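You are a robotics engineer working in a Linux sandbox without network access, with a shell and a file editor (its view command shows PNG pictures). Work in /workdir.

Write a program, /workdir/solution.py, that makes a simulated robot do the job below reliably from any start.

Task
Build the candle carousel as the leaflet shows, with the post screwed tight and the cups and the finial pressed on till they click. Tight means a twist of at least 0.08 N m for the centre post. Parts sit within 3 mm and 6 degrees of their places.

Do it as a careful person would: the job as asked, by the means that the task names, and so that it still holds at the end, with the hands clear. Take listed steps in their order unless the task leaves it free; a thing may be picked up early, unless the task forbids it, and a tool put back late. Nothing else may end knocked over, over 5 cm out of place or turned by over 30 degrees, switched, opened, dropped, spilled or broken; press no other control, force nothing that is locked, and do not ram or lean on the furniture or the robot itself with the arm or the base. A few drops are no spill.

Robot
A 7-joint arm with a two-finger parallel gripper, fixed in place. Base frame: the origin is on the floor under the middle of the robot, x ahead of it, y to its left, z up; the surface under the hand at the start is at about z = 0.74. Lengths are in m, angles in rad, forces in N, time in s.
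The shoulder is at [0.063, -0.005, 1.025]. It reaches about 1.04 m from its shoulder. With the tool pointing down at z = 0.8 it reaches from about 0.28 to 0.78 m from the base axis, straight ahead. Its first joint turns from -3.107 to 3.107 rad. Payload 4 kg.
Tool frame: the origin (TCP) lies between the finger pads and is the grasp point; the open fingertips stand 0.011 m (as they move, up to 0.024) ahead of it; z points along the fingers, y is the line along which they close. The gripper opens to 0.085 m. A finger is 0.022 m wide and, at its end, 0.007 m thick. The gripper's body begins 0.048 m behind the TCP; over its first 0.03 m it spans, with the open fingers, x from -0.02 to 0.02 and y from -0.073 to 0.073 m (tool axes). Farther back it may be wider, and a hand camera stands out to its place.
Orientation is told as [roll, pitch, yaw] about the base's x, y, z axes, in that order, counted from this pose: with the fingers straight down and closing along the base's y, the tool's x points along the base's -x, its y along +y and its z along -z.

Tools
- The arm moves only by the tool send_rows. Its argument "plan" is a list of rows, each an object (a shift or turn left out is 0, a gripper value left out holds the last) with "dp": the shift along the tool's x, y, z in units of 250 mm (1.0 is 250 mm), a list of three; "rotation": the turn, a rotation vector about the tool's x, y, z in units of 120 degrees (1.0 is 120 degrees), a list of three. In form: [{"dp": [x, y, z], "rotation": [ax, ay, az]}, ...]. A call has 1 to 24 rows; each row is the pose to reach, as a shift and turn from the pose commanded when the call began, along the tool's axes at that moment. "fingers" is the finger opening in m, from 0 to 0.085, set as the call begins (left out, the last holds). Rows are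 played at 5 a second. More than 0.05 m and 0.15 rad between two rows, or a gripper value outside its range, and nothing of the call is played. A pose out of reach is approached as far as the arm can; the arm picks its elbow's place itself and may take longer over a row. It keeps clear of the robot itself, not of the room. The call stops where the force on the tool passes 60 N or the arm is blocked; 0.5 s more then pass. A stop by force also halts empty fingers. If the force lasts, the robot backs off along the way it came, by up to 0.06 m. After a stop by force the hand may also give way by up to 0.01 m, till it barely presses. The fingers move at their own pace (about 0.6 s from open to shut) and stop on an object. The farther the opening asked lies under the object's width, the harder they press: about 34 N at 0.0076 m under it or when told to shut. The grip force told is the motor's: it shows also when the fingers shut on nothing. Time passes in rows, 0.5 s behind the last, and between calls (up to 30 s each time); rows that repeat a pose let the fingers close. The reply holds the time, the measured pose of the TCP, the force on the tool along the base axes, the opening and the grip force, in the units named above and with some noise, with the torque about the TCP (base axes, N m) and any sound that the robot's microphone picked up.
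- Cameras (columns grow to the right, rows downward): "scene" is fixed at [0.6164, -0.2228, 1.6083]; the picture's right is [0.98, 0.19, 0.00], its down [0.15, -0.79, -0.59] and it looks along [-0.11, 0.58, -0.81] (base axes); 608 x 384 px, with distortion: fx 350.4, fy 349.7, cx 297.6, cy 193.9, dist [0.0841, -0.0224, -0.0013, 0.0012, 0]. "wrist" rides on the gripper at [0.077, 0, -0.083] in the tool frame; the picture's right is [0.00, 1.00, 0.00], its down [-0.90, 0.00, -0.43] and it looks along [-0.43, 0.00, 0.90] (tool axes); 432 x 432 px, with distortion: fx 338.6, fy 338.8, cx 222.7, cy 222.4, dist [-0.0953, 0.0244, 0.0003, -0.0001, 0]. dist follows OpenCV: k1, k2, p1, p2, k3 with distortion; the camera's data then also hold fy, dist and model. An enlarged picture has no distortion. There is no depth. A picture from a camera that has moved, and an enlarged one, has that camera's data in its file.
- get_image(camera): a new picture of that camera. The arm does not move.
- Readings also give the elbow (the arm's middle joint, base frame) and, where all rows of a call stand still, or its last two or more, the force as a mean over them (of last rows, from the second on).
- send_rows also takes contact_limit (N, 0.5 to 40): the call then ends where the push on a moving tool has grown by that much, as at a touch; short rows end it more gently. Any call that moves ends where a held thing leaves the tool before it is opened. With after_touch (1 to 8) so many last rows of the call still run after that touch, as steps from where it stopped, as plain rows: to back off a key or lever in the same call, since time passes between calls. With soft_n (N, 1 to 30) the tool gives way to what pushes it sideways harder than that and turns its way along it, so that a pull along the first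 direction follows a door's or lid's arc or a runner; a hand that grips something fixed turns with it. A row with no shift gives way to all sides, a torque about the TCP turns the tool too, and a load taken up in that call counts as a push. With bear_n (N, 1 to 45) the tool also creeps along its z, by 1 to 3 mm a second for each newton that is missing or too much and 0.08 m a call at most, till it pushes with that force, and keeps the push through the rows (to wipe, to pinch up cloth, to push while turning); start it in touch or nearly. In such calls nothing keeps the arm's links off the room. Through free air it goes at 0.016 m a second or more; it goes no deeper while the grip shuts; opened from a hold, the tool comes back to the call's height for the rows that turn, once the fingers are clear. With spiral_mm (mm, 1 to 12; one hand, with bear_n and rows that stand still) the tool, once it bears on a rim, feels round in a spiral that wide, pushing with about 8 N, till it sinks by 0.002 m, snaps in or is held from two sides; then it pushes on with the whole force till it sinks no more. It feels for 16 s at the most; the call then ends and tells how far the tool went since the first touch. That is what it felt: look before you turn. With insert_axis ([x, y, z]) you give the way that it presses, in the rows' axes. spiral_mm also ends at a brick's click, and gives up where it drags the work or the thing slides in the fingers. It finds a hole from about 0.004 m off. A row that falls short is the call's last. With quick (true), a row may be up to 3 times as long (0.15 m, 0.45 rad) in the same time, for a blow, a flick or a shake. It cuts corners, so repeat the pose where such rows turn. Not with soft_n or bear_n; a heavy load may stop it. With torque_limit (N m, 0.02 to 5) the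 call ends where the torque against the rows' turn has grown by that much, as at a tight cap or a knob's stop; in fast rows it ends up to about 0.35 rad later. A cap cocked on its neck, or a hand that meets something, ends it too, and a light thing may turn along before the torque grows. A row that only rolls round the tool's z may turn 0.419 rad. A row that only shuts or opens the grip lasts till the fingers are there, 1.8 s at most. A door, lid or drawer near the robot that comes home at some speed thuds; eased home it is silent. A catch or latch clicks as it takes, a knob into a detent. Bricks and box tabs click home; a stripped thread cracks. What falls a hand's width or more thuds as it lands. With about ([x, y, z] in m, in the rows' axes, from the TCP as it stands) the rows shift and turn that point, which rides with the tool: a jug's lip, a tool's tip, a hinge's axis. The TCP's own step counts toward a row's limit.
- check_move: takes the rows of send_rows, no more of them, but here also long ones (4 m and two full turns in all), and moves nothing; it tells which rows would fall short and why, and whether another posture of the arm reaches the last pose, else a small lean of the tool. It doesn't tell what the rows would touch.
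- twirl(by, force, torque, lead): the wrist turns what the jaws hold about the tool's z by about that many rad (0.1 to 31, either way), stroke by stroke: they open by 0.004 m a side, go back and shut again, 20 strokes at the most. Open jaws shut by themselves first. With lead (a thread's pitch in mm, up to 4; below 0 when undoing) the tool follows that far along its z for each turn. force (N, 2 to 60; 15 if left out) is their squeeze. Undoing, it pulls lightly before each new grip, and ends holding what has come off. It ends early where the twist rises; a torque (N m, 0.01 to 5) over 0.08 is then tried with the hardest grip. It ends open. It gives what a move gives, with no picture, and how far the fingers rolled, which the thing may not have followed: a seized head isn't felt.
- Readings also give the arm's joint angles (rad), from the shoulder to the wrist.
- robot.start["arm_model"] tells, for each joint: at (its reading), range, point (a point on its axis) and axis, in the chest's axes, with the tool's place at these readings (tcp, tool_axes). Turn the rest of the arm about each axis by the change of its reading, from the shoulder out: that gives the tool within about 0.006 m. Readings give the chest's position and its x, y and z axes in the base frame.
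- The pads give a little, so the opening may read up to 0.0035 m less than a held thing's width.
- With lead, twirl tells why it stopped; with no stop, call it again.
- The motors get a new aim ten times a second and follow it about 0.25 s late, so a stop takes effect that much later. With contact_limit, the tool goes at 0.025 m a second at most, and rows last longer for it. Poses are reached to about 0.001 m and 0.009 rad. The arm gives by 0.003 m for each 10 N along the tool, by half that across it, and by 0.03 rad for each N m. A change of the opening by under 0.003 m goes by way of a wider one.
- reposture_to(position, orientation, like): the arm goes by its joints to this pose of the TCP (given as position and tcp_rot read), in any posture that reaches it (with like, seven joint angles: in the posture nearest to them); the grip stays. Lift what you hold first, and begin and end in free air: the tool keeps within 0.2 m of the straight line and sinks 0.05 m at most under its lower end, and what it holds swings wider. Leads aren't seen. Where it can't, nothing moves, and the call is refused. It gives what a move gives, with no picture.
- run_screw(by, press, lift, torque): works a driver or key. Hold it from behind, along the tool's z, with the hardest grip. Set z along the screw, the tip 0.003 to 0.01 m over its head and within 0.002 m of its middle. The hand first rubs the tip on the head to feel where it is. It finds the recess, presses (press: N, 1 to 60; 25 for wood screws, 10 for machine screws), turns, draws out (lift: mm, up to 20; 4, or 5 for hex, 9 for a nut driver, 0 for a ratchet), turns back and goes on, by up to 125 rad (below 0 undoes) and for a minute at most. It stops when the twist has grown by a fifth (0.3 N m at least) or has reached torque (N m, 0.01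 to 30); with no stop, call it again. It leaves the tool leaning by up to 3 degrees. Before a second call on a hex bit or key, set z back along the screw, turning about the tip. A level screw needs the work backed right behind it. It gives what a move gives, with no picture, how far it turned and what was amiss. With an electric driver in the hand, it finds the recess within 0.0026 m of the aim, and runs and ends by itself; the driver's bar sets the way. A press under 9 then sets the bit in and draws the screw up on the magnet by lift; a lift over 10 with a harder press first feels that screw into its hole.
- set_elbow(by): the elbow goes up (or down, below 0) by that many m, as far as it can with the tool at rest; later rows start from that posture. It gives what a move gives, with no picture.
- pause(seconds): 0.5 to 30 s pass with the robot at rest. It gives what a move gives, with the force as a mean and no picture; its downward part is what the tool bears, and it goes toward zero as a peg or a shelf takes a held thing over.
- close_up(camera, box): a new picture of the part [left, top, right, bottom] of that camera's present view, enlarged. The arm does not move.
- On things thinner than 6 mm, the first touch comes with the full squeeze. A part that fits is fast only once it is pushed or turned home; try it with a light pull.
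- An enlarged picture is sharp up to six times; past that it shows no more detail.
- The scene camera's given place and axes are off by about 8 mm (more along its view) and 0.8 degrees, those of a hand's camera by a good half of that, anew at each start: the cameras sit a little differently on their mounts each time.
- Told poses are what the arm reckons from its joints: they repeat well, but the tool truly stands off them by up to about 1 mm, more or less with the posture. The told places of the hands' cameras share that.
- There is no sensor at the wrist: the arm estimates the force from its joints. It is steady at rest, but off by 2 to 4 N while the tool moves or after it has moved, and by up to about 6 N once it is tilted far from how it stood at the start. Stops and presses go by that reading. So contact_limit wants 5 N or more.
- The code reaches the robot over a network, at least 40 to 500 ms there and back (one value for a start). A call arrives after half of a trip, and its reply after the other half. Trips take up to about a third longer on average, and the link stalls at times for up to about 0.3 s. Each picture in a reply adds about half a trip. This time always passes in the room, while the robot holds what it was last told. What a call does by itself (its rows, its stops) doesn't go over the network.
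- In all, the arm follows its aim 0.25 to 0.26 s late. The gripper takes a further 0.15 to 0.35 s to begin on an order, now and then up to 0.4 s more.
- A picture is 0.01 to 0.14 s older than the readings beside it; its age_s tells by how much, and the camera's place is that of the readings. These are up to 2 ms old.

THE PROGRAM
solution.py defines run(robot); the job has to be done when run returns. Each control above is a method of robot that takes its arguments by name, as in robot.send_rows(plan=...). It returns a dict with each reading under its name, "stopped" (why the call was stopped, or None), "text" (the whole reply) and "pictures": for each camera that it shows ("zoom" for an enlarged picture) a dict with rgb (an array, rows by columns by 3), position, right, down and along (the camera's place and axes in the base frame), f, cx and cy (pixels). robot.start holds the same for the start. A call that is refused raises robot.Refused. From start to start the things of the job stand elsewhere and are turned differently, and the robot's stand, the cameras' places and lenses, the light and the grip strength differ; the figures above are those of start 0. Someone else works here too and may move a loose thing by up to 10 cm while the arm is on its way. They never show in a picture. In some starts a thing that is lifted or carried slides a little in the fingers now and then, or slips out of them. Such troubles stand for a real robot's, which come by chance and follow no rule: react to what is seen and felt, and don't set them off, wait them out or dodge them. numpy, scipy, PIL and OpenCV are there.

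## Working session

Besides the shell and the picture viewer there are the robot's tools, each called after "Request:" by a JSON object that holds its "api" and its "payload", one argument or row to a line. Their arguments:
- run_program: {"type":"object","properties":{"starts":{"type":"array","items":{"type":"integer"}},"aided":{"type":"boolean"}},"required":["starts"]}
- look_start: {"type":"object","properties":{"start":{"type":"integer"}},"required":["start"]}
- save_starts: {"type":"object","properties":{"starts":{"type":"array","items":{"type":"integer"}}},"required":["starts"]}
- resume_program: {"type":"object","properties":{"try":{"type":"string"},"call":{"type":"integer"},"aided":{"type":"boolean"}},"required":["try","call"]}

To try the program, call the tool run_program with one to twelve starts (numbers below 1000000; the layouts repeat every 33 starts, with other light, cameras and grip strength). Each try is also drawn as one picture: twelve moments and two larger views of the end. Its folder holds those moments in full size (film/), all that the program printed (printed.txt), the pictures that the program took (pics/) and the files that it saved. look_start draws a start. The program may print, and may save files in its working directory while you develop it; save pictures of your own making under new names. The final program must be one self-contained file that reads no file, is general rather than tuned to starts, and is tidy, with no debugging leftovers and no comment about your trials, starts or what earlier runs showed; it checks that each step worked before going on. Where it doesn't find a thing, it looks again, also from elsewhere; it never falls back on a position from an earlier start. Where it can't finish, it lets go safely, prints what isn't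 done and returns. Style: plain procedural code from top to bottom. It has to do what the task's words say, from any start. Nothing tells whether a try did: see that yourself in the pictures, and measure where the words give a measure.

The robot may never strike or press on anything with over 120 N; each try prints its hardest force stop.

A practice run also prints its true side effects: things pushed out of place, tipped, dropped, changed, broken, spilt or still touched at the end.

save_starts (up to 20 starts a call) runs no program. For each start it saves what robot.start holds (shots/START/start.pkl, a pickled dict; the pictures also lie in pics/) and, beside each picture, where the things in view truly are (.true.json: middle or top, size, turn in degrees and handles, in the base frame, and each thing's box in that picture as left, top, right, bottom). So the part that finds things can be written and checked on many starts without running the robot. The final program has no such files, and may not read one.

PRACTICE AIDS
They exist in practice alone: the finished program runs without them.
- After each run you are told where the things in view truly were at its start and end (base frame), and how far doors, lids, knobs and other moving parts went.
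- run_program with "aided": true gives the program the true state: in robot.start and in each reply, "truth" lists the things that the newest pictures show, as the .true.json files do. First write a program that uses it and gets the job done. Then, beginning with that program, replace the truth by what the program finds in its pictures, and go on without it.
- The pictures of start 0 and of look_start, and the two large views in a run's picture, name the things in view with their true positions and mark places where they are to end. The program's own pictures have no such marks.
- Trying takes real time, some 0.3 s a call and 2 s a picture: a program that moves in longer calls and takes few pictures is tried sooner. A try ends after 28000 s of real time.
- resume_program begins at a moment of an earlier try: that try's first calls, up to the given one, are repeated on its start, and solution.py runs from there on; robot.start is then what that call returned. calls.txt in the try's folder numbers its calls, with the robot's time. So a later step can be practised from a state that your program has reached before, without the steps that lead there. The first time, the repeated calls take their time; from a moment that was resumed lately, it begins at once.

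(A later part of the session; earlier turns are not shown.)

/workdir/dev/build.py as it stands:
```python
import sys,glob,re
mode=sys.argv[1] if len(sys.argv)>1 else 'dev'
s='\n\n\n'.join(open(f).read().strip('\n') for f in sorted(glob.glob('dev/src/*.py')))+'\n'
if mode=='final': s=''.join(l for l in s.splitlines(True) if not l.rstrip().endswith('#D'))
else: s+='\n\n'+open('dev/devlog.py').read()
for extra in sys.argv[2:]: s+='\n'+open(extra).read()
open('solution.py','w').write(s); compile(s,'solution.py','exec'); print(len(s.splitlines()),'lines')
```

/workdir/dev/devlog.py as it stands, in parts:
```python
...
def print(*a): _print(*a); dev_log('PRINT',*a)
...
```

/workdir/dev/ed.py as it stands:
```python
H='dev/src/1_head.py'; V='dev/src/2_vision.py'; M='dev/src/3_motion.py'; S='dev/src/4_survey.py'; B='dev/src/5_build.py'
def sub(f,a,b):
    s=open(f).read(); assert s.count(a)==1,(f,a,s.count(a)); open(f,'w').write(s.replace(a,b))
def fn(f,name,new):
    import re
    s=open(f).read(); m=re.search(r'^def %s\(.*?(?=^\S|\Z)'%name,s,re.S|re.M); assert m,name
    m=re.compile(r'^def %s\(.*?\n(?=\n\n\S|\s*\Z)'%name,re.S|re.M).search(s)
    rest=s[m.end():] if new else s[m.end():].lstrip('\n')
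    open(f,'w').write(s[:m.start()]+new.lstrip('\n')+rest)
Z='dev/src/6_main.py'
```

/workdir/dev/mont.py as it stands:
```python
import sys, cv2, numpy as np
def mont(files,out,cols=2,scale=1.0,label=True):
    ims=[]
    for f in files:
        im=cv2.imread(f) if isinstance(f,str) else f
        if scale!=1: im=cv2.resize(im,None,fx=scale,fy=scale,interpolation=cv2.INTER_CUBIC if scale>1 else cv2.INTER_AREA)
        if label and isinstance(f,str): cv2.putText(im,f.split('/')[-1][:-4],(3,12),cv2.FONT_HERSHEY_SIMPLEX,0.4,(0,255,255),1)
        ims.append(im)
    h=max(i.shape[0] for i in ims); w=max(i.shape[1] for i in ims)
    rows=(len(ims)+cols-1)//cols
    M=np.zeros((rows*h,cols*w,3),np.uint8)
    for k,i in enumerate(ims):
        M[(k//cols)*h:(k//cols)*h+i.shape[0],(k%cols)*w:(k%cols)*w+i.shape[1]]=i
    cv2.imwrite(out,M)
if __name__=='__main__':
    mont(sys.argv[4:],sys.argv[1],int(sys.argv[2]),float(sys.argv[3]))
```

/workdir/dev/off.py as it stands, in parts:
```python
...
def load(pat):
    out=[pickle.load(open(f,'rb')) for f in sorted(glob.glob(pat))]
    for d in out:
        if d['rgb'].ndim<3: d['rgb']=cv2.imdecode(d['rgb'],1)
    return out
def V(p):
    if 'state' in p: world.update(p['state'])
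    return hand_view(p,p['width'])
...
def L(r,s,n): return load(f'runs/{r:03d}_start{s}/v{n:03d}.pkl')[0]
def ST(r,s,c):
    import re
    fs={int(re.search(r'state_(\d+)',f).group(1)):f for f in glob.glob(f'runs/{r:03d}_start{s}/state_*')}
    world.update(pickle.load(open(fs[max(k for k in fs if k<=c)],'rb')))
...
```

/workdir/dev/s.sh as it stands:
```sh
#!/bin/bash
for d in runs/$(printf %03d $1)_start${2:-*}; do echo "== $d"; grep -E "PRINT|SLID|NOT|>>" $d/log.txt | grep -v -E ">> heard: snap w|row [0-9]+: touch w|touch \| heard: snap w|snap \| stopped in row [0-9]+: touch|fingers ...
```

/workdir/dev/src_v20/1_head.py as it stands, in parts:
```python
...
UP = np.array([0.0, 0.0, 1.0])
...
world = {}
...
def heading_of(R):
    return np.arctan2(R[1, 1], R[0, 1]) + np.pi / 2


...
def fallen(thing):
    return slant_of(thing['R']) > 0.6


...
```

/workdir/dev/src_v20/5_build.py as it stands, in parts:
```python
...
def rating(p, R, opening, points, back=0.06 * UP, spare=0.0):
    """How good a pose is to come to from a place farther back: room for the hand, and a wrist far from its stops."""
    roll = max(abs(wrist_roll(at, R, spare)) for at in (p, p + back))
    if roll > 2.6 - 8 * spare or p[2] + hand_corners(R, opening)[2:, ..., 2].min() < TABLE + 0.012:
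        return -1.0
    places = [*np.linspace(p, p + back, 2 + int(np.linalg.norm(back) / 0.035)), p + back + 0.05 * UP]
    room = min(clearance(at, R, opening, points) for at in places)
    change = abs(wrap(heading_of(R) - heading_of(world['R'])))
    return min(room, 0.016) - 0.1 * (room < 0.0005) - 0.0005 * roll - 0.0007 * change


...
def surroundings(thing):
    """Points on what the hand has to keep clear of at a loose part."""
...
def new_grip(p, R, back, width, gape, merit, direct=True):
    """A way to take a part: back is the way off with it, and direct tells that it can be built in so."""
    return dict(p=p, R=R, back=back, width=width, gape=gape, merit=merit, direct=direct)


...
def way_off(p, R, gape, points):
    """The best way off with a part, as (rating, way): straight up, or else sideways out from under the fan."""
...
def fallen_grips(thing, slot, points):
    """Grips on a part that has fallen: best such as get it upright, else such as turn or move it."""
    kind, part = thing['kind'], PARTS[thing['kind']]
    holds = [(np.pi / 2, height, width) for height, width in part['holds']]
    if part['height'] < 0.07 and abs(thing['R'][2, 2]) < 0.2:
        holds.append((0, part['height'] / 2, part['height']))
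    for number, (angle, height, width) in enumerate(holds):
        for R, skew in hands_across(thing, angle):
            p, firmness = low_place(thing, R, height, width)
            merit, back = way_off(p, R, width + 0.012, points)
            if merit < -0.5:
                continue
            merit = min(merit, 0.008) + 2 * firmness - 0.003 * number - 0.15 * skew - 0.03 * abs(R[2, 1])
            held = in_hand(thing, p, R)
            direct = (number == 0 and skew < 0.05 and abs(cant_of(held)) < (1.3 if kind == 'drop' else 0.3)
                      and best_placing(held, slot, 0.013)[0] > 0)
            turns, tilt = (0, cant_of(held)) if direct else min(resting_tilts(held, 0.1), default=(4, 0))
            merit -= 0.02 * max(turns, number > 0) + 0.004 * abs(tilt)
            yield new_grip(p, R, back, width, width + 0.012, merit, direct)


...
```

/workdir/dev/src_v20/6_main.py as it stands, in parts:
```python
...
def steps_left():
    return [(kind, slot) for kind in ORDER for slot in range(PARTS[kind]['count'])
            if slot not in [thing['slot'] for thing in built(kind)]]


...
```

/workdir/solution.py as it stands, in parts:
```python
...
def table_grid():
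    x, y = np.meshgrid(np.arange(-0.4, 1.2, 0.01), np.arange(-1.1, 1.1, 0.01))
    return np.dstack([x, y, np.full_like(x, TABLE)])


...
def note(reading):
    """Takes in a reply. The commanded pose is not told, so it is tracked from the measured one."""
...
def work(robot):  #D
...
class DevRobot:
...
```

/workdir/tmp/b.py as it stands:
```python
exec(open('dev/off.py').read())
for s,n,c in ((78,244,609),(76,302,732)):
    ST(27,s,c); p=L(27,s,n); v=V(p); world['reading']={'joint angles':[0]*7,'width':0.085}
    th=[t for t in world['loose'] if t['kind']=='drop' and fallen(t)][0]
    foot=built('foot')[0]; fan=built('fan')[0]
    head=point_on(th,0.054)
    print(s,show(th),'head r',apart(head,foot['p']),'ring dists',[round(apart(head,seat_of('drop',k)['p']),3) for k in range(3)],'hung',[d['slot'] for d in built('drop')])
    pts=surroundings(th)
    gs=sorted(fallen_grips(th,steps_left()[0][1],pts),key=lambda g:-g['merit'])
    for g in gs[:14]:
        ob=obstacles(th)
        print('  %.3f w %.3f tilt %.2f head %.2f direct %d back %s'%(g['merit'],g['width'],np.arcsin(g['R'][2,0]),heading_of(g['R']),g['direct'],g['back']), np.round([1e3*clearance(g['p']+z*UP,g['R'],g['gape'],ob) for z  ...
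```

```bash
cd /workdir; cat > tmp/e.py <<'E'
exec(open('dev/ed.py').read())
sub(B,'''    places = [*np.linspace(p, p + back, 2 + int(np.linalg.norm(back) / 0.035)), p + back + 0.05 * UP]
''','''    places = [*np.linspace(p, p + back, 2 + int(np.linalg.norm(back) / 0.035))]
    places += [p + back + height * UP for height in (0.025, 0.05)]
''')
sub(B,'''            merit, back = way_off(p, R, width + 0.012, points)
''','''            gape = width + 0.007 + 0.02 * skew
            merit, back = way_off(p, R, gape, points)
''')
sub(B,'''            merit -= 0.02 * max(turns, number > 0) + 0.004 * abs(tilt)
            yield new_grip(p, R, back, width, width + 0.012, merit, direct)''','''            merit -= 0.02 * max(turns, number > 0) + 0.004 * abs(tilt) + 0.09 * (kind == 'drop' and angle == 0)
            yield new_grip(p, R, back, width, gape, merit, direct)''')
E
python3 tmp/e.py; python3 tmp/b.py | cut -c1-170 | awk 'NR<6 || (NR>12 && NR<20)'; cat > tmp/c.py <<'E'
exec(open('dev/off.py').read())
for s,n,c in ((67,260,642),):
    ST(27,s,c); p=L(27,s,n); v=V(p); world['reading']={'joint angles':[0]*7,'width':0.085}
    th=[t for t in world['loose'] if t['kind']=='drop' and fallen(t)][0]
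    pts=surroundings(th)
    gs=sorted(fallen_grips(th,steps_left()[0][1],pts),key=lambda g:-g['merit'])
    for g in gs[:6]:
        print('  %.3f w %.3f tilt %.2f head %.2f direct %d back %s'%(g['merit'],g['width'],np.arcsin(g['R'][2,0]),heading_of(g['R']),g['direct'],g['back']))
E
python3 tmp/c.py; grep -n -E "v077|v24[0-4]|v29[6-9]|mishap" runs/027_start66/log.txt | head -5; grep -n "PRINT" runs/027_start66/log.txt | head; grep -n "PRINT" runs/027_start76/log.txt | sed -n 10,22p; cat tmp/body.py
```

```text
78 drop [0.5489 0.361  0.742 ] yaw -2.2 slant 84.1 score 0.84 match 0.86 head r 0.11070339621100471 ring dists [np.float64(0.166), np.float64(0.174), np.float64(0.026)] h
  -0.002 w 0.014 tilt 1.00 head 1.74 direct 1 back [ 0.0155 -0.0912  0.0594] [   2.    3.    4.    6.   12.   35.   15.    2.    0.    6.   26.   56. 1000.]
  -0.002 w 0.014 tilt 0.83 head 1.74 direct 1 back [ 0.0136 -0.08    0.0742] [   2.    2.    4.    6.   12.   25.    6.    1.    0.    7.   26.   56. 1000.]
  -0.003 w 0.014 tilt 0.66 head 1.74 direct 1 back [ 0.0113 -0.0665  0.0869] [   2.    2.    4.    4.    9.   15.    0.    0.    0.    6.   25.   80. 1000.]
  -0.003 w 0.014 tilt -0.70 head -1.40 direct 1 back [ 0.0218 -0.1282  0.03  ] [   2.    2.    4.    6.   12.   18.    0.    0.    0.    6.   25.   76. 1000.]
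  -0.353 w 0.063 tilt -0.37 head 0.19 direct 0 back [0.   0.   0.04] [   4.    5.    4.    2.    0.   20.   17.   21.   15.   18.   33.   83. 1000.]
76 drop [ 0.4699 -0.038   0.7422] yaw -1.7 slant 84.8 score 0.94 match 0.89 head r 0.11094669580185645 ring dists [np.float64(0.029), np.float64(0.178), np.float64(0.164)
  -0.004 w 0.014 tilt 0.49 head 4.68 direct 1 back [0.0016 0.0517 0.0971] [   3.    3.    4.    7.   10.    1.    0.    0.    0.    1.   13.   79. 1000.]
  -0.005 w 0.014 tilt 0.32 head 4.68 direct 1 back [0.0011 0.0346 0.1044] [   1.    2.    2.    3.    0.    0.    0.    0.    0.    1.   14.   77. 1000.]
  -0.021 w 0.014 tilt -0.53 head 1.54 direct 0 back [0.0041 0.1299 0.03  ] [   3.    3.    4.    6.    6.    2.    0.    0.    0.    1.   13.   42. 1000.]
  -0.021 w 0.014 tilt -0.36 head 1.54 direct 0 back [0.0041 0.1299 0.03  ] [   2.    3.    3.    4.    3.    0.    0.    0.    0.    1.   14.   78. 1000.]
  -0.021 w 0.014 tilt -0.70 head 1.54 direct 0 back [0.0041 0.1299 0.03  ] [   3.    4.    5.    8.   13.    8.    2.    0.    0.    1.   13.   41. 1000.]
  -0.145 w 0.014 tilt 0.46 head -0.56 direct 0 back [0.   0.   0.04]
  -0.154 w 0.014 tilt -0.37 head 2.60 direct 0 back [0.   0.   0.04]
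  -0.157 w 0.014 tilt 0.34 head -0.54 direct 0 back [0.   0.   0.04]
  -0.166 w 0.014 tilt -0.24 head 2.61 direct 0 back [0.   0.   0.04]
  -0.169 w 0.014 tilt 0.22 head -0.53 direct 0 back [0.   0.   0.04]
  -0.175 w 0.007 tilt -0.63 head 2.58 direct 0 back [0.   0.   0.04]
405:[1102 c537]   v240 seated tealight [607.2 488.1 781.5] yaw 79.0 slant 0.8 sc 0.00 m 0.24 |T d [21.3 79.2 25.5] yaw 24.0 tilt 180 moved [ 2.78 -0.08 -9.37] 0.8deg
406:[1108 c539]   v241 seated tealight [596.8 489.5 784.8] yaw 79.1 slant 3.3 sc 0.00 m 0.36 |T d [10.7 80.  28.8] yaw 24.0 tilt 180 moved [  8.95  -1.16 -12.73] 3.3deg
407:[1108 c540]   v242 seated tealight [512.1 504.9 767.5] yaw 79.1 slant 0.5 sc 0.06 m 0.39 |T d [-73.9  95.9  11.5] yaw 24.0 tilt 180 moved [-1.85  1.16  4.59] 0.5deg
408:[1112 c542]   v243 seated tealight [506.8 506.3 778.5] yaw 79.2 slant 7.1 sc 0.00 m 0.44 |T d [-80.3  97.7  22.4] yaw 24.0 tilt 180 moved [ 3.44  0.14 -6.41] 7.1deg
409:[1116 c544]   v244 seated tealight [512.9 508.3 783.5] yaw 79.0 slant 2.3 sc 0.00 m 0.27 |T d [-73.   99.7  27.5] yaw 24.0 tilt 180 moved [  4.65  -0.08 -11.38] 2.3deg
30:[78 c43] PRINT FORCED SLIP post 6 9 
31:[80 c44] PRINT Trying again: the post slipped out of the fingers
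86:[312 c95] PRINT FORCED SLIP cup 2 18 
88:[313 c96] PRINT Trying again: the cup slipped out of the fingers
197:[512 c216] PRINT FORCED SLIP tealight 6 14 
199:[514 c217] PRINT Trying again: the tealight slipped out of the fingers
234:[606 c269] PRINT Trying again: the tealight is not where it was
269:[703 c321] PRINT Trying again: the tealight is not where it was
312:[828 c389] PRINT Trying again: the tealight is out of reach
355:[958 c458] PRINT Trying again: the tealight is not where it was
416:[1038 c450] PRINT FORCED SLIP fan 1 14 
418:[1040 c451] PRINT Trying again: the fan slipped out of the fingers
464:[1137 c500] PRINT FORCED SLIP finial 1 11 
465:[1139 c501] PRINT Trying again: the finial slipped out of the fingers
497:[1237 c544] PRINT set down 0.0143 [ 0.41 -0.48  0.76] 1.0023
541:[1337 c587] PRINT FORCED SLIP drop 9 15 
543:[1338 c588] PRINT Trying again: the drop slipped out of the fingers
574:[1425 c632] PRINT FORCED SLIP drop 5 6 lifting
575:[1427 c633] PRINT Trying again: the drop slipped out of the fingers
698:[1789 c781] PRINT bump 0.0036
708:[1840 c798] PRINT bump 0.1116
723:[1926 c821] PRINT Trying again: the drop cannot be taken
752:[2037 c866] PRINT bump 0.1326
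def body(robot):
    for k,v in {'bumps':np.zeros((0,3)),'empty spots':[],'astray':True,'fast':False}.items(): world.setdefault(k,v)
    for t in all_but(None): t.setdefault('sure',True)
    work(robot)
```

```bash
cd /workdir; diff -r dev/src dev/src_v20 | head -70; grep -n -E "c(21[5-9]|22[0-2])\]" runs/027_start66/log.txt | cut -c1-140; sed -n 214,222p runs/027_start66/calls.txt | cut -c1-120; grep -E "v(23[5-9]|24[0-4]) " runs/027_start78/log.txt | cut -c1-100; grep -E "v(29[0-9]|30[0-2]) |STEP" runs/027_start76/log.txt | tail -14 | cut -c1-100; ls runs/027_start7[68]/state*; grep STEP runs/027_start78/log.txt | tail -9 | cut -c1-50
```

```text
diff -r dev/src/2_vision.py dev/src_v20/2_vision.py
293,296c293,294
<     """Mask of the small grey patches that may be a fallen tealight's tin, which is bluer than the foot."""
<     grey, ground = view['colours']['grey'] & ~view['fingers'], view['colours']['table']
<     smooth = cv2.GaussianBlur(view['rgb'], (0, 0), 1.2) + 4
<     blueness = np.log(smooth[..., 2] / smooth[..., 0])
---
>     """Mask of the grey patches on the bare table that are small enough to be a fallen tealight's tin."""
>     grey = view['colours']['grey'] & ~view['fingers']
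298,302c296
<         margin = min(0.003 / pixel_size(view, foot['p']), 20) + 1
<         disc = grow(silhouette(foot, view), margin)
<         if (disc & grey).any():
<             bluer = grey & (blueness > np.median(blueness[disc & grey]) + 0.028)
<             grey, ground = grey & (~disc | grow(~grow(~bluer, 2 * margin), 2 * margin)), ground | disc
---
>         grey &= ~grow(silhouette(foot, view), 0.003 / pixel_size(view, foot['p']) + 1)
309c303
<             tin |= patch & (ground[grow(patch, 0.008 / size + 1) & ~patch].mean() > 0.35)
---
>             tin |= patch & (view['colours']['table'][grow(patch, 0.008 / size + 1) & ~patch].mean() > 0.35)
diff -r dev/src/5_build.py dev/src_v20/5_build.py
22,23c22
<     places = [*np.linspace(p, p + back, 2 + int(np.linalg.norm(back) / 0.035))]
<     places += [p + back + height * UP for height in (0.025, 0.05)]
---
>     places = [*np.linspace(p, p + back, 2 + int(np.linalg.norm(back) / 0.035)), p + back + 0.05 * UP]
151,152c150
<             gape = width + 0.007 + 0.02 * skew
<             merit, back = way_off(p, R, gape, points)
---
>             merit, back = way_off(p, R, width + 0.012, points)
160,161c158,159
<             merit -= 0.02 * max(turns, number > 0) + 0.004 * abs(tilt) + 0.09 * (kind == 'drop' and angle == 0)
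<             yield new_grip(p, R, back, width, gape, merit, direct)
---
>             merit -= 0.02 * max(turns, number > 0) + 0.004 * abs(tilt)
>             yield new_grip(p, R, back, width, width + 0.012, merit, direct)
196:[510 c215]   placing 0.0076 roll 0.2133 tilt 0.1539
197:[512 c216] PRINT FORCED SLIP tealight 6 14 
198:[514 c217]   >> heard: thud w 0.0496 g 0.0000 q [ 0.7   1.06 -0.09  0.42  0.05  1.5   0.18]
199:[514 c217] PRINT Trying again: the tealight slipped out of the fingers
200:[520 c222]   v78 carousel foot [551.8 467.8 740.1] yaw 19.1 slant 0.0 sc 0.00 m 0.79 |T d [-1.2 -0.2  0.1] yaw -71.0 tilt 0 moved [ 0.35
214 508.6 s close_up
215 510.1 s send_rows
216 512.4 s send_rows
217 514.0 s send_rows
218 514.1 s close_up
219 514.9 s send_rows
220 516.3 s send_rows
221 519.9 s send_rows
222 520.0 s close_up
[1233 c609]   v241 examined drop [548.9 361.  742. ] yaw -2.2 slant 84.1 sc 0.84 m 0.86 |T d [ 0.2  
[1233 c609]   v242 examined drop [548.9 361.  742. ] yaw -2.2 slant 84.1 sc 0.84 m 0.86 |T d [ 0.2  
[1233 c609]   v243 examined drop [548.9 361.  742. ] yaw -2.2 slant 84.1 sc 0.84 m 0.86 |T d [ 0.2  
[1587 c719]   v296 seated drop [294.1  -5.3 838.1] yaw 156.4 slant 3.1 sc 0.68 m 0.98 |T d [ 0.5  0.
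[1587 c719] STEP drop 2 cpu 217.6710 q [ 0.13 -0.06  0.13  2.24  0.02  0.97  0.38]
[1592 c721]   v297 wide drop [499.4  17.4 746. ] yaw -0.0 slant 0.0 sc 0.55 m 0.61 |T d [28.4 23.4 3
[1602 c725]   v298 near drop [499.4  16.5 746. ] yaw -0.0 slant 0.0 sc 0.55 m 0.00 |T d [28.4 22.5 3
[1618 c732]   v299 examined drop [469.9 -38.  742.2] yaw -1.7 slant 84.8 sc 0.94 m 0.89 |T d [-0.1 -
[1618 c732]   v300 examined drop [469.9 -38.  742.2] yaw -1.7 slant 84.8 sc 0.94 m 0.89 |T d [-0.1 -
[1618 c732]   v301 examined drop [469.9 -38.  742.2] yaw -1.7 slant 84.8 sc 0.94 m 0.89 |T d [-0.1 -
[1636 c735]   v302 near drop [470.3 -38.2 742. ] yaw -1.6 slant 84.6 sc 0.94 m 0.88 |T d [ 0.2 -0.8 
[1974 c845] STEP drop 2 cpu 331.7488 q [-0.04  0.12 -0.81  1.58  0.14  0.94 -0.11]
[2325 c967] STEP drop 2 cpu 430.4543 q [-0.02  0.11 -0.79  1.58  0.14  0.94 -0.12]
[2670 c1087] STEP drop 2 cpu 521.8766 q [-0.08  0.12 -0.86  1.58  0.15  0.94 -0.12]
[3018 c1193] STEP drop 2 cpu 614.7696 q [ 0.31  0.08 -0.41  1.59  0.05  0.93 -0.04]
[3379 c1298] STEP drop 2 cpu 716.1981 q [ 0.49  0.07 -0.21  1.6   0.03  0.93 -0.02]
[3752 c1400] STEP drop 2 cpu 842.9286 q [ 0.53  0.07 -0.17  1.59  0.02  0.93 -0.02]
runs/027_start76/state_1087.pkl
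runs/027_start76/state_117.pkl
runs/027_start76/state_1193.pkl
runs/027_start76/state_1298.pkl
runs/027_start76/state_1400.pkl
runs/027_start76/state_158.pkl
runs/027_start76/state_186.pkl
runs/027_start76/state_20.pkl
runs/027_start76/state_211.pkl
runs/027_start76/state_245.pkl
runs/027_start76/state_287.pkl
runs/027_start76/state_331.pkl
runs/027_start76/state_376.pkl
runs/027_start76/state_396.pkl
runs/027_start76/state_418.pkl
runs/027_start76/state_438.pkl
runs/027_start76/state_469.pkl
runs/027_start76/state_490.pkl
runs/027_start76/state_51.pkl
runs/027_start76/state_521.pkl
runs/027_start76/state_577.pkl
runs/027_start76/state_623.pkl
runs/027_start76/state_670.pkl
runs/027_start76/state_694.pkl
runs/027_start76/state_719.pkl
runs/027_start76/state_73.pkl
runs/027_start76/state_845.pkl
runs/027_start76/state_967.pkl
runs/027_start78/state_152.pkl
runs/027_start78/state_183.pkl
runs/027_start78/state_208.pkl
runs/027_start78/state_22.pkl
runs/027_start78/state_234.pkl
runs/027_start78/state_292.pkl
runs/027_start78/state_367.pkl
runs/027_start78/state_390.pkl
runs/027_start78/state_412.pkl
runs/027_start78/state_443.pkl
runs/027_start78/state_474.pkl
runs/027_start78/state_521.pkl
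runs/027_start78/state_541.pkl
runs/027_start78/state_601.pkl
runs/027_start78/state_65.pkl
runs/027_start78/state_657.pkl
runs/027_start78/state_697.pkl
runs/027_start78/state_753.pkl
runs/027_start78/state_809.pkl
runs/027_start78/state_865.pkl
runs/027_start78/state_95.pkl
[1006 c474] STEP finial 0 cpu 192.7718 q [ 0.95  0
[1082 c521] STEP finial 0 cpu 204.2532 q [ 0.27 -0
[1115 c541] STEP drop 0 cpu 206.9032 q [ 1.14  0.5
[1212 c601] STEP drop 0 cpu 222.8248 q [ 0.14 -0.0
[1324 c657] STEP drop 0 cpu 255.1359 q [ 0.35 -0.0
[1404 c697] STEP drop 0 cpu 281.3182 q [ 1.27  0.0
[1519 c753] STEP drop 0 cpu 317.0630 q [-0.   -0.0
[1632 c809] STEP drop 0 cpu 352.1820 q [-0.09 -0.0
[1743 c865] STEP drop 0 cpu 384.0594 q [-0.19 -0.0
```

```bash
cd /workdir; cat > dev/resume2.py <<'E'
# usage: resume2.py state files...  -> solution.py that loads the state nearest to the start pose and works on
import sys,pickle,base64,zlib,subprocess,os
sts=[]
for f in sys.argv[1:]:
    d=pickle.load(open(f,'rb')); st=d.get('state',d)
    st['first pictures']=pickle.load(open(os.path.dirname(f)+'/first.pkl','rb')); sts.append(st)
blob=base64.b64encode(zlib.compress(pickle.dumps(sts))).decode()
open('tmp/res.py','w').write(f'''
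def run(robot):
    import base64,zlib
    robot=DevRobot(robot)
    st=min(pickle.loads(zlib.decompress(base64.b64decode("{blob}"))),key=lambda s:np.linalg.norm(s['p']-robot.start['position']))
    pickle.dump(st['first pictures'],open('first.pkl','wb'))
    world.update({{'robot':robot,'skins':{{}},'cover':np.zeros(table_grid().shape[:2],int)}}); world.update(st)
    world.pop('aim',None); note(robot.start); work(robot)
''')
subprocess.run(['python3','dev/build.py','dev','tmp/res.py'])
E
python3 dev/resume2.py runs/027_start66/v077.pkl runs/027_start78/state_601.pkl runs/027_start76/state_719.pkl; ls -la solution.py
```

```text
2019 lines
-rw-r--r-- 1 agent agent 2998253 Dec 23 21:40 solution.py
```

Request:
{"api": "resume_program", "payload": {
  "try": "027_start66",
  "call": 217,
  "aided": true
}}

```text
start 66: the program ran to its end; ended at 1011 s after 309 calls; force stops 0; side effects: none; picture: runs/028_start66/film.png
truly, at the start (base frame, m): carousel foot middle [0.57, 0.492, 0.754], turned -63.0 degrees; tealight middle [0.322, 0.614, 0.749], turned 114.0 degrees; tealight middle [0.489, 0.352, 0.749], turned -98.0 degrees; tealight middle [0.393, 0.556, 0.749], turned 129.0 degrees; carousel fan middle [0.878, 0.232, 0.783], turned -43.0 degrees; hanging drop middle [0.635, 0.321, 0.777], turned -53.0 degrees; hanging drop middle [0.662, 0.285, 0.777], turned -53.0 degrees; hanging drop middle [0.689, 0.248, 0.778], turned -53.0 degrees; brass cup middle [0.39, 0.424, 0.752], turned -91.0 degrees; brass cup middle [0.264, 0.683, 0.752], turned -169.0 degrees; brass cup middle [0.456, 0.619, 0.752], turned -69.0 degrees; centre post middle [0.775, 0.349, 0.822], turned -43.0 degrees; flame finial middle [0.755, 0.024, 0.758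], turned 153.0 degrees
truly, at the end (base frame, m): carousel foot middle [0.553, 0.468, 0.754], turned -71.0 degrees; tealight middle [0.542, 0.414, 0.781], turned 163.0 degrees; tealight middle [0.605, 0.486, 0.781], turned 91.0 degrees; tealight middle [0.51, 0.506, 0.781], turned 133.0 degrees; carousel fan middle [0.538, 0.463, 0.898], turned -71.0 degrees; hanging drop middle [0.47, 0.44, 0.87], turned -61.0 degrees; hanging drop middle [0.569, 0.553, 0.87], turned -78.0 degrees; hanging drop middle [0.618, 0.412, 0.87], turned -94.0 degrees; brass cup middle [0.51, 0.505, 0.768], turned -87.0 degrees; brass cup middle [0.542, 0.413, 0.768], turned 178.0 degrees; brass cup middle [0.606, 0.487, 0.768], turned -95.0 degrees; centre post middle [0.553, 0.468, 0.826], turned -30.0 degrees; flame finial middle [0.552, 0.468, 0.93], turned 158.0 degrees; leaflet middle [0.813, 0.618, 0.873], turned -47.0 degrees; drop block middle [0.662, 0.285, 0.757], turned -53.0 degrees
The carousel is built.
```

Request:
{"api": "resume_program", "payload": {
  "try": "027_start78",
  "call": 600,
  "aided": true
}}

```text
start 78: the program ran to its end; ended at 1438 s after 138 calls; force stops 0; side effects: none; picture: runs/029_start78/film.png
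truly, at the start (base frame, m): carousel foot middle [0.45, 0.333, 0.754], turned -48.0 degrees; tealight middle [0.486, 0.522, 0.749], turned -38.0 degrees; tealight middle [0.255, 0.378, 0.749], turned 76.0 degrees; tealight middle [0.337, 0.428, 0.749], turned -104.0 degrees; carousel fan middle [0.771, 0.124, 0.783], turned -27.0 degrees; hanging drop middle [0.51, 0.113, 0.777], turned -15.0 degrees; hanging drop middle [0.553, 0.101, 0.777], turned -15.0 degrees; hanging drop middle [0.597, 0.088, 0.778], turned -15.0 degrees; brass cup middle [0.386, 0.49, 0.752], turned 79.0 degrees; brass cup middle [0.547, 0.427, 0.752], turned 36.0 degrees; brass cup middle [0.277, 0.577, 0.752], turned -103.0 degrees; centre post middle [0.639, 0.207, 0.822], turned -27.0 degrees; flame finial middle [0.66, 0.363, 0.758], turned -72.0 degrees; drop block middle [0.553, 0.101, 0.757], turned -15.0 degrees
truly, at the end (base frame, m): carousel foot middle [0.45, 0.333, 0.754], turned -48.0 degrees; tealight middle [0.492, 0.371, 0.781], turned 33.0 degrees; tealight middle [0.462, 0.279, 0.781], turned 29.0 degrees; tealight middle [0.397, 0.351, 0.781], turned -167.0 degrees; carousel fan middle [0.465, 0.329, 0.898], turned 71.0 degrees; hanging drop middle [0.532, 0.306, 0.87], turned -33.0 degrees; hanging drop middle [0.385, 0.276, 0.87], turned 86.0 degrees; hanging drop middle [0.434, 0.417, 0.869], turned -17.0 degrees; brass cup middle [0.397, 0.351, 0.768], turned 91.0 degrees; brass cup middle [0.462, 0.278, 0.768], turned 78.0 degrees; brass cup middle [0.492, 0.371, 0.768], turned -112.0 degrees; centre post middle [0.45, 0.333, 0.826], turned -34.0 degrees; flame finial middle [0.45, 0.334, 0.93], turned -65.0 degrees; leaflet middle [0.704, 0.506, 0.873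], turned -46.0 degrees; drop block middle [0.553, 0.101, 0.757], turned -15.0 degrees
The carousel is built.
```

Request:
{"api": "resume_program", "payload": {
  "try": "027_start76",
  "call": 718,
  "aided": true
}}

```text
start 76: the program ran to its end; ended at 1737 s after 70 calls; force stops 0; side effects: none; picture: runs/030_start76/film.png
truly, at the start (base frame, m): carousel foot middle [0.374, -0.037, 0.754], turned 7.0 degrees; tealight middle [0.338, 0.223, 0.749], turned 130.0 degrees; tealight middle [0.484, -0.176, 0.749], turned -99.0 degrees; tealight middle [0.618, 0.034, 0.749], turned -52.0 degrees; carousel fan middle [0.6, -0.304, 0.783], turned -91.0 degrees; hanging drop middle [0.409, -0.191, 0.777], turned -105.0 degrees; hanging drop middle [0.397, -0.234, 0.777], turned -105.0 degrees; hanging drop middle [0.385, -0.278, 0.778], turned -105.0 degrees; brass cup middle [0.694, 0.214, 0.752], turned -3.0 degrees; brass cup middle [0.523, -0.073, 0.752], turned 123.0 degrees; brass cup middle [0.586, 0.106, 0.752], turned 81.0 degrees; centre post middle [0.617, -0.149, 0.822], turned -91.0 degrees; flame finial middle [0.465, -0.396, 0.758], turned 24.0 degrees; peg board middle [0.616, -0.244, 0.76], turned -91.0 degrees; leaflet middle [0.811, -0.102, 0.873], turned -88.0 degrees; drop block middle [0.397, -0.234, 0.757], turned -105.0 degrees
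truly, at the end (base frame, m): carousel foot middle [0.374, -0.036, 0.754], turned 7.0 degrees; tealight middle [0.368, 0.019, 0.781], turned 5.0 degrees; tealight middle [0.329, -0.07, 0.781], turned -76.0 degrees; tealight middle [0.425, -0.059, 0.781], turned -120.0 degrees; carousel fan middle [0.36, -0.03, 0.898], turned -114.0 degrees; hanging drop middle [0.295, -0.001, 0.87], turned -78.0 degrees; hanging drop middle [0.443, 0.014, 0.868], turned -107.0 degrees; hanging drop middle [0.382, -0.122, 0.871], turned -3.0 degrees; brass cup middle [0.367, 0.019, 0.768], turned -87.0 degrees; brass cup middle [0.425, -0.059, 0.768], turned 145.0 degrees; brass cup middle [0.329, -0.07, 0.768], turned 45.0 degrees; centre post middle [0.374, -0.036, 0.826], turned -95.0 degrees; flame finial middle [0.374, -0.035, 0.93], turned -30.0 degrees; drop block middle [0.397, -0.234, 0.757], turned -105.0 degrees; peg board middle [0.615, -0.245, 0.76], turned -91.0 degrees
The carousel is built.
```

```bash
cd /workdir; cp -r dev/src dev/src_v21; grep FINAL runs/02[5-9]_*/log.txt runs/03*/log.txt | sed 's/.log.txt:[^F]*/ /'; bash dev/s.sh 28; bash dev/s.sh 29; bash dev/s.sh 30; bash dev/l.sh 30 76 'STEP drop' 'FINAL' | tail -32; sed -n 108,200p dev/src/2_vision.py
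```

```text
runs/025_start42 FINAL 0.2559 0.3953
runs/025_start43 FINAL 0.0606 0.0781
runs/025_start44 FINAL 0.0524 0.0373
runs/025_start46 FINAL 1.0278 0.3196
runs/025_start48 FINAL 0.0964 0.1894
runs/025_start49 FINAL 0.8111 0.3320
runs/025_start50 FINAL 0.4275 0.2170
runs/025_start51 FINAL 0.0889 0.1845
runs/025_start52 FINAL 0.3375 0.1997
runs/025_start68 FINAL 0.3738 0.3563
runs/025_start70 FINAL 0.8478 0.1541
runs/025_start71 FINAL 0.4346 0.2599
runs/027_start48 FINAL 0.3009 0.2821
runs/027_start67 FINAL 0.0573 0.3160
runs/027_start69 FINAL 0.8908 0.6631
runs/027_start72 FINAL 0.1479 0.2029
runs/027_start73 FINAL 0.4728 0.4420
runs/027_start74 FINAL 0.4413 0.2276
runs/027_start75 FINAL 0.6860 0.2517
runs/027_start77 FINAL 0.8794 0.3069
runs/027_start80 FINAL 0.4012 0.2625
runs/028_start66 FINAL 0.2558 0.1634
runs/029_start78 FINAL 0.7447 0.2797
runs/030_start76 FINAL 0.6823 1.1775
== runs/028_start66
[613 c46]   SLID tealight [-0.   -0.01 11.92] [-0.77  0.3   0.48]
[613 c46] PRINT set down -0.0645 [0.57 0.22 0.78] -0.0331
[671 c69] PRINT set down -0.0110 [0.53 0.25 0.77] -0.5702
[718 c91]   SLID tealight [-0.    0.43  0.07] [-0.01  1.92  2.78]
[718 c91] PRINT set down 0.0148 [0.21 0.58 0.77] 0.8382
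[724 c94]   SLID tealight [ 0.   -0.14 -2.81] [ 0.18 -3.56  0.9 ]
[843 c179]   SLID fan [-0.   -0.09  7.52] [-0.2  -0.05 -3.43]
[1011 c309] PRINT The carousel is built.
== runs/029_start78
[1349 c67]   SLID drop [ 0.   -0.16 -3.09] [ 0.02  0.57 -0.05]
[1438 c138] PRINT The carousel is built.
== runs/030_start76
[1736 c70] PRINT The carousel is built.
c33 ELBOW now -0.0718 [-0.24 0.42 -0.56 1.71 0.37 1.08 1.49] [490.21 37.14 953.62]
c34 v13 examined drop [469.8 -38. 742.2] slant 84.9 sc 0.95 m 0.90 |T d [-0.1 -0.6 -0.9] tilt 84 moved [-42.05 -46.34 3.75] 84.9deg
c34 grip -0.0047 roll -2.5063 tilt 0.4900 0.0144 True [0. 0.05 0.1 ]
c38 v14 near drop [469.7 -38.4 742.1] slant 84.7 sc 0.95 m 0.88 |T d [-0.3 -1. -1. ] tilt 84 moved [0.41 0.1 0.11] 0.1deg
c42 v15 gripped drop [469.7 -38.5 742.3] slant 85.0 sc 0.95 m 0.68 |T d [-0.1 -0.1 -0.9] tilt 84 moved [ 0.11 0.08 -0.18] 0.6deg
c43 placing 0.0157 roll -0.3945 tilt -0.9878
c45 v16 in hand drop [ 384.2 -122.3 925. ] slant 0.3 m 0.80 |T d [ 0.1 -0.4 -0.5] tilt 1 moved [-0.2 0.17 -0.1 ] 0.1deg
c45 v16 locked drop [ 384.2 -122.3 925. ] slant 0.4 m 0.80 |T d [ 0.2 -0.5 -0.5] tilt 1 moved [-0.21 0.17 -0.09] 0.2deg
c46 v17 fan fan [374.1 -37.5 875.4] slant 3.2 m 0.92 |T d [14.4 -6.3 -0.6] tilt 3 moved [ 0.01 -0.39 0.1 ] 0.1deg
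c46 placing 0.0158 roll -0.3949 tilt -0.9878
c48 v18 in hand drop [ 384.6 -122.1 895.5] slant 0.2 m 0.82 |T d [ 0.5 -0.2 -1. ] tilt 1 moved [-0.64 -0.13 -0.48] 0.2deg
c48 v18 locked drop [ 384.6 -122.2 895.5] slant 0.8 m 0.82 |T d [ 0.5 -0.7 -1. ] tilt 1 moved [-0.48 -0.14 -0.45] 0.6deg
c49 v19 fan fan [374.3 -37.1 875.5] slant 3.3 m 0.90 |T d [14.6 -5.9 -0.5] tilt 3 moved [-0.37 -0.26 -0.1 ] 0.1deg
c49 placing 0.0158 roll -0.3950 tilt -0.9878
c51 v20 ring fan [373.9 -36.9 875.7] slant 3.3 m 0.81 |T d [14.4 -5.7 -0.3] tilt 3 moved [-0.27 0.36 -0.22] 0.5deg
c51 ring off [ 0.32 -0.32]
c53 v21 ring fan [374.5 -36.9 875.7] slant 3.2 m 0.77 |T d [14.5 -5.7 -0.3] tilt 3 moved [ 0.13 -0.56 0.06] 1.3deg
c53 ring off [-0.11 -0.08]
c53 steer -1.1965
c55 lowered: gap 7.5591 off [-2.39 -0.64] F [-1.0, -2.1, 2.1]
c58 v22 seated drop [ 382.2 -123.7 839.2] slant 1.1 sc 0.87 m 0.88 |T d [ 0.6 -1.2 -0.3] tilt 1 moved [ 1.72 1.38 -1.09] 1.1deg
c58 STEP end 0 cpu 29.1190
c60 v23 find fan fan [374. -36.7 875.6] slant 1.2 m 0.96 |T d [14.2 -6.3 -0.4] tilt 1 moved [-0.01 0.5 0.05] 2.2deg
c61 v24 seated drop [442.8 12.4 835.9] slant 1.4 sc 0.82 m 0.97 |T d [ 0.3 -1. -0.6] tilt 1 moved [1.6 0.46 2.17] 1.4deg
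c62 v25 seated drop [295.3 -1.4 837.9] slant 1.3 sc 0.72 m 0.98 |T d [ 0.6 0.2 -0.6] tilt 1 moved [0.47 0.23 0.17] 1.3deg
c63 v26 seated drop [ 381.7 -122.7 838.8] slant 1.1 sc 0.87 m 0.96 |T d [ 0.2 -0.3 -0.7] tilt 1 moved [ 0.96 0.51 -0.7 ] 1.1deg
c64 v27 seated finial [374.3 -35.9 911.8] slant 1.1 sc 0.82 m 0.99 |T d [ 0.5 -0.7 -0.2] tilt 1 moved [ 0.04 0.12 -0.19] 1.1deg
c65 v28 seated tealight [368.4 19.3 771. ] slant 0.7 sc 0.35 m 0.83 |T d [ 0.3 0.2 -1. ] tilt 0 moved [-0.88 -0.53 1.14] 0.7deg
c66 v29 seated tealight [329.1 -70.3 771.9] slant 0.1 sc 0.79 m 1.00 |T d [ 0.2 -0.3 -0.1] tilt 0 moved [-0.07 -0.1 0.15] 0.1deg
c67 v30 seated tealight [425.5 -59.1 772.2] slant 0.1 sc 0.03 m 1.00 |T d [ 0.5 -0. 0.2] tilt 0 moved [-0.3 0.04 -0.12] 0.1deg
c69 v31 seated tealight [425.8 -58.9 772.3] slant 0.2 sc 0.53 m 1.00 |T d [0.8 0. 0.3] tilt 0 moved [-0.56 -0.17 -0.15] 0.2deg
c69 FINAL 0.6823 1.1775


def turned_edges(profile, eye, step):
    """Points and tangents on the creases and the contour of a turned solid that face the eye."""
    sides = np.diff(profile, axis=0)
    normals = unit(sides[:, ::-1] * (1, -1))
    distance, toward = np.hypot(eye[0], eye[1]), np.arctan2(eye[1], eye[0])
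    edges = []
    for i, (radius, height) in enumerate(profile):
        if radius > 0:
            points = circle(radius, height, int(np.clip(2 * np.pi * radius / step, 6, 140)))
            outward = unit(points * (1, 1, 0))
            sight = np.c_[((eye - points) * outward).sum(1), eye[2] - points[:, 2]]
            faces = normals[max(i - 1, 0):i + 1]
            facing = (sight @ faces.T > 0).sum(1)
            keep = facing >= 1 if faces[0] @ faces[-1] < 0.85 else facing == 1
            edges.append(np.c_[points, np.cross(UP, outward)][keep])
    for (radius, height), (widening, rise) in zip(profile, sides):
        offset = radius + widening / rise * (eye[2] - height) if rise > 0 else np.inf
        if abs(offset) < distance:
            for side in (1, -1):
                outward = level(toward + side * np.arccos(offset / distance))
                start, along = radius * outward + height * UP, widening * outward + rise * UP
                points = line(start, start + along, step * np.linalg.norm(eye - start) / distance)
                edges.append(np.c_[points, np.tile(unit(along), (len(points), 1))])
    return np.vstack(edges)


def hidden_by(shape, points, eye):
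    """Which points the shape hides from the eye, all in the shape's frame."""
    rays = unit(eye - points)
    hidden = np.zeros(len(points), bool)
    steps = np.r_[np.geomspace(0.0004, 0.02, 20), np.arange(0.023, 0.2, 0.004)]
    for profile, offset in solids(shape):
        along = (points - offset)[:, None] + rays[:, None] * steps[:, None]
        radius, height = np.hypot(along[..., 0], along[..., 1]), along[..., 2]
        inside = np.zeros(radius.shape, bool)
        for (r0, h0), (r1, h1) in zip(profile, profile[1:]):
            if h0 != h1:
                wall = r0 + (r1 - r0) * (height - h0) / (h1 - h0) - 1e-5 * np.sign(h1 - h0)
                inside ^= ((h0 > height) != (h1 > height)) & (radius < wall)
        hidden |= inside.any(1)
    for plate in plates(shape):
        normal = unit(np.cross(plate[1] - plate[0], plate[3] - plate[0]))
        reach = (plate[0] - points) @ normal / (rays @ normal + 1e-12)
        hit = points + rays * reach[:, None]
        sides = [np.cross(b - a, hit - a) @ normal > 0 for a, b in zip(plate, np.roll(plate, -1, 0))]
        hidden |= (reach > 0.003) & np.all(sides, 0)
    return hidden


def hidden_by_hand(view, points):
    p, R = view['tool']
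    local, eye = (points - p) @ R, (view['p'] - p) @ R
    hidden = np.zeros(len(points), bool)
    for box in hand_boxes(view['opening'])[:4] + [(-0.001, 0.0003, -0.001), (0.001, 0.001, 0.001)]:
        for side in (1, -1):
            cuts = (box[:, None] * (1, side, 1) - local) / (eye - local + 1e-12)
            hidden |= np.maximum(cuts.min(0).max(1), 0) < np.minimum(cuts.max(0).min(1), 1)
    return hidden


def visible_edges(thing, view, others):
    """Edge points and tangents of a thing that the view should show, in the thing's frame."""
    shape, p, R = visible_shape(thing), thing['p'], thing['R']
    eye, step = (view['p'] - p) @ R, 5 * pixel_size(view, middle_of(thing))
    edges = [turned_edges(profile, eye - offset, step) + np.r_[offset, 0, 0, 0] for profile, offset in solids(shape)]
    for plate in plates(shape):
        for a, b in zip(plate, plate[1:]):
            points = line(a, b, 2 * step)
            edges.append(np.c_[points, np.tile(unit(b - a), (len(points), 1))])
    edges = np.vstack(edges)
    points = edges[:, :3] @ R.T + p
    pixels = project(view, points)
    keep = ((pixels > 4) & (pixels < np.array(view['rgb'].shape[1::-1]) - 5)).all(1)
    keep &= ~hidden_by(shape, edges[:, :3], eye) & ~hidden_by_hand(view, points)
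    for other in others:
        keep &= ~hidden_by(other['kind'], (points - other['p']) @ other['R'], (view['p'] - other['p']) @ other['R'])
    return edges[keep, :3], edges[keep, 3:]


def nearest_edges(image, pixels, normals, reach):
    """Distance along each normal to the likeliest edge in the image, and a weight for it."""
    steps = np.arange(-reach - 2, reach + 2.1, 0.5)
    cuts = 0
    for aside in (-1.5, -0.5, 0.5, 1.5):
        at = (pixels + aside * normals[:, ::-1] * (1, -1))[:, None] + steps[:, None] * normals[:, None]
        cuts = cuts + cv2.remap(image, at.astype(np.float32), None, cv2.INTER_LINEAR, borderMode=cv2.BORDER_REPLICATE)
    slope = np.linalg.norm(np.atleast_3d(gaussian_filter1d(cuts / 2, 1.4, axis=1, order=1)), axis=2)
    peak = (slope > np.roll(slope, 1, 1)) & (slope >= np.roll(slope, -1, 1)) & (np.abs(steps) <= reach)
    merit = peak * slope / (slope + 8) * np.exp(-(steps / reach) ** 2)
    rows, best = np.arange(len(pixels)), np.clip(merit.argmax(1), 1, len(steps) - 2)
    before, top, after = slope[rows, best - 1], slope[rows, best], slope[rows, best + 1]
```

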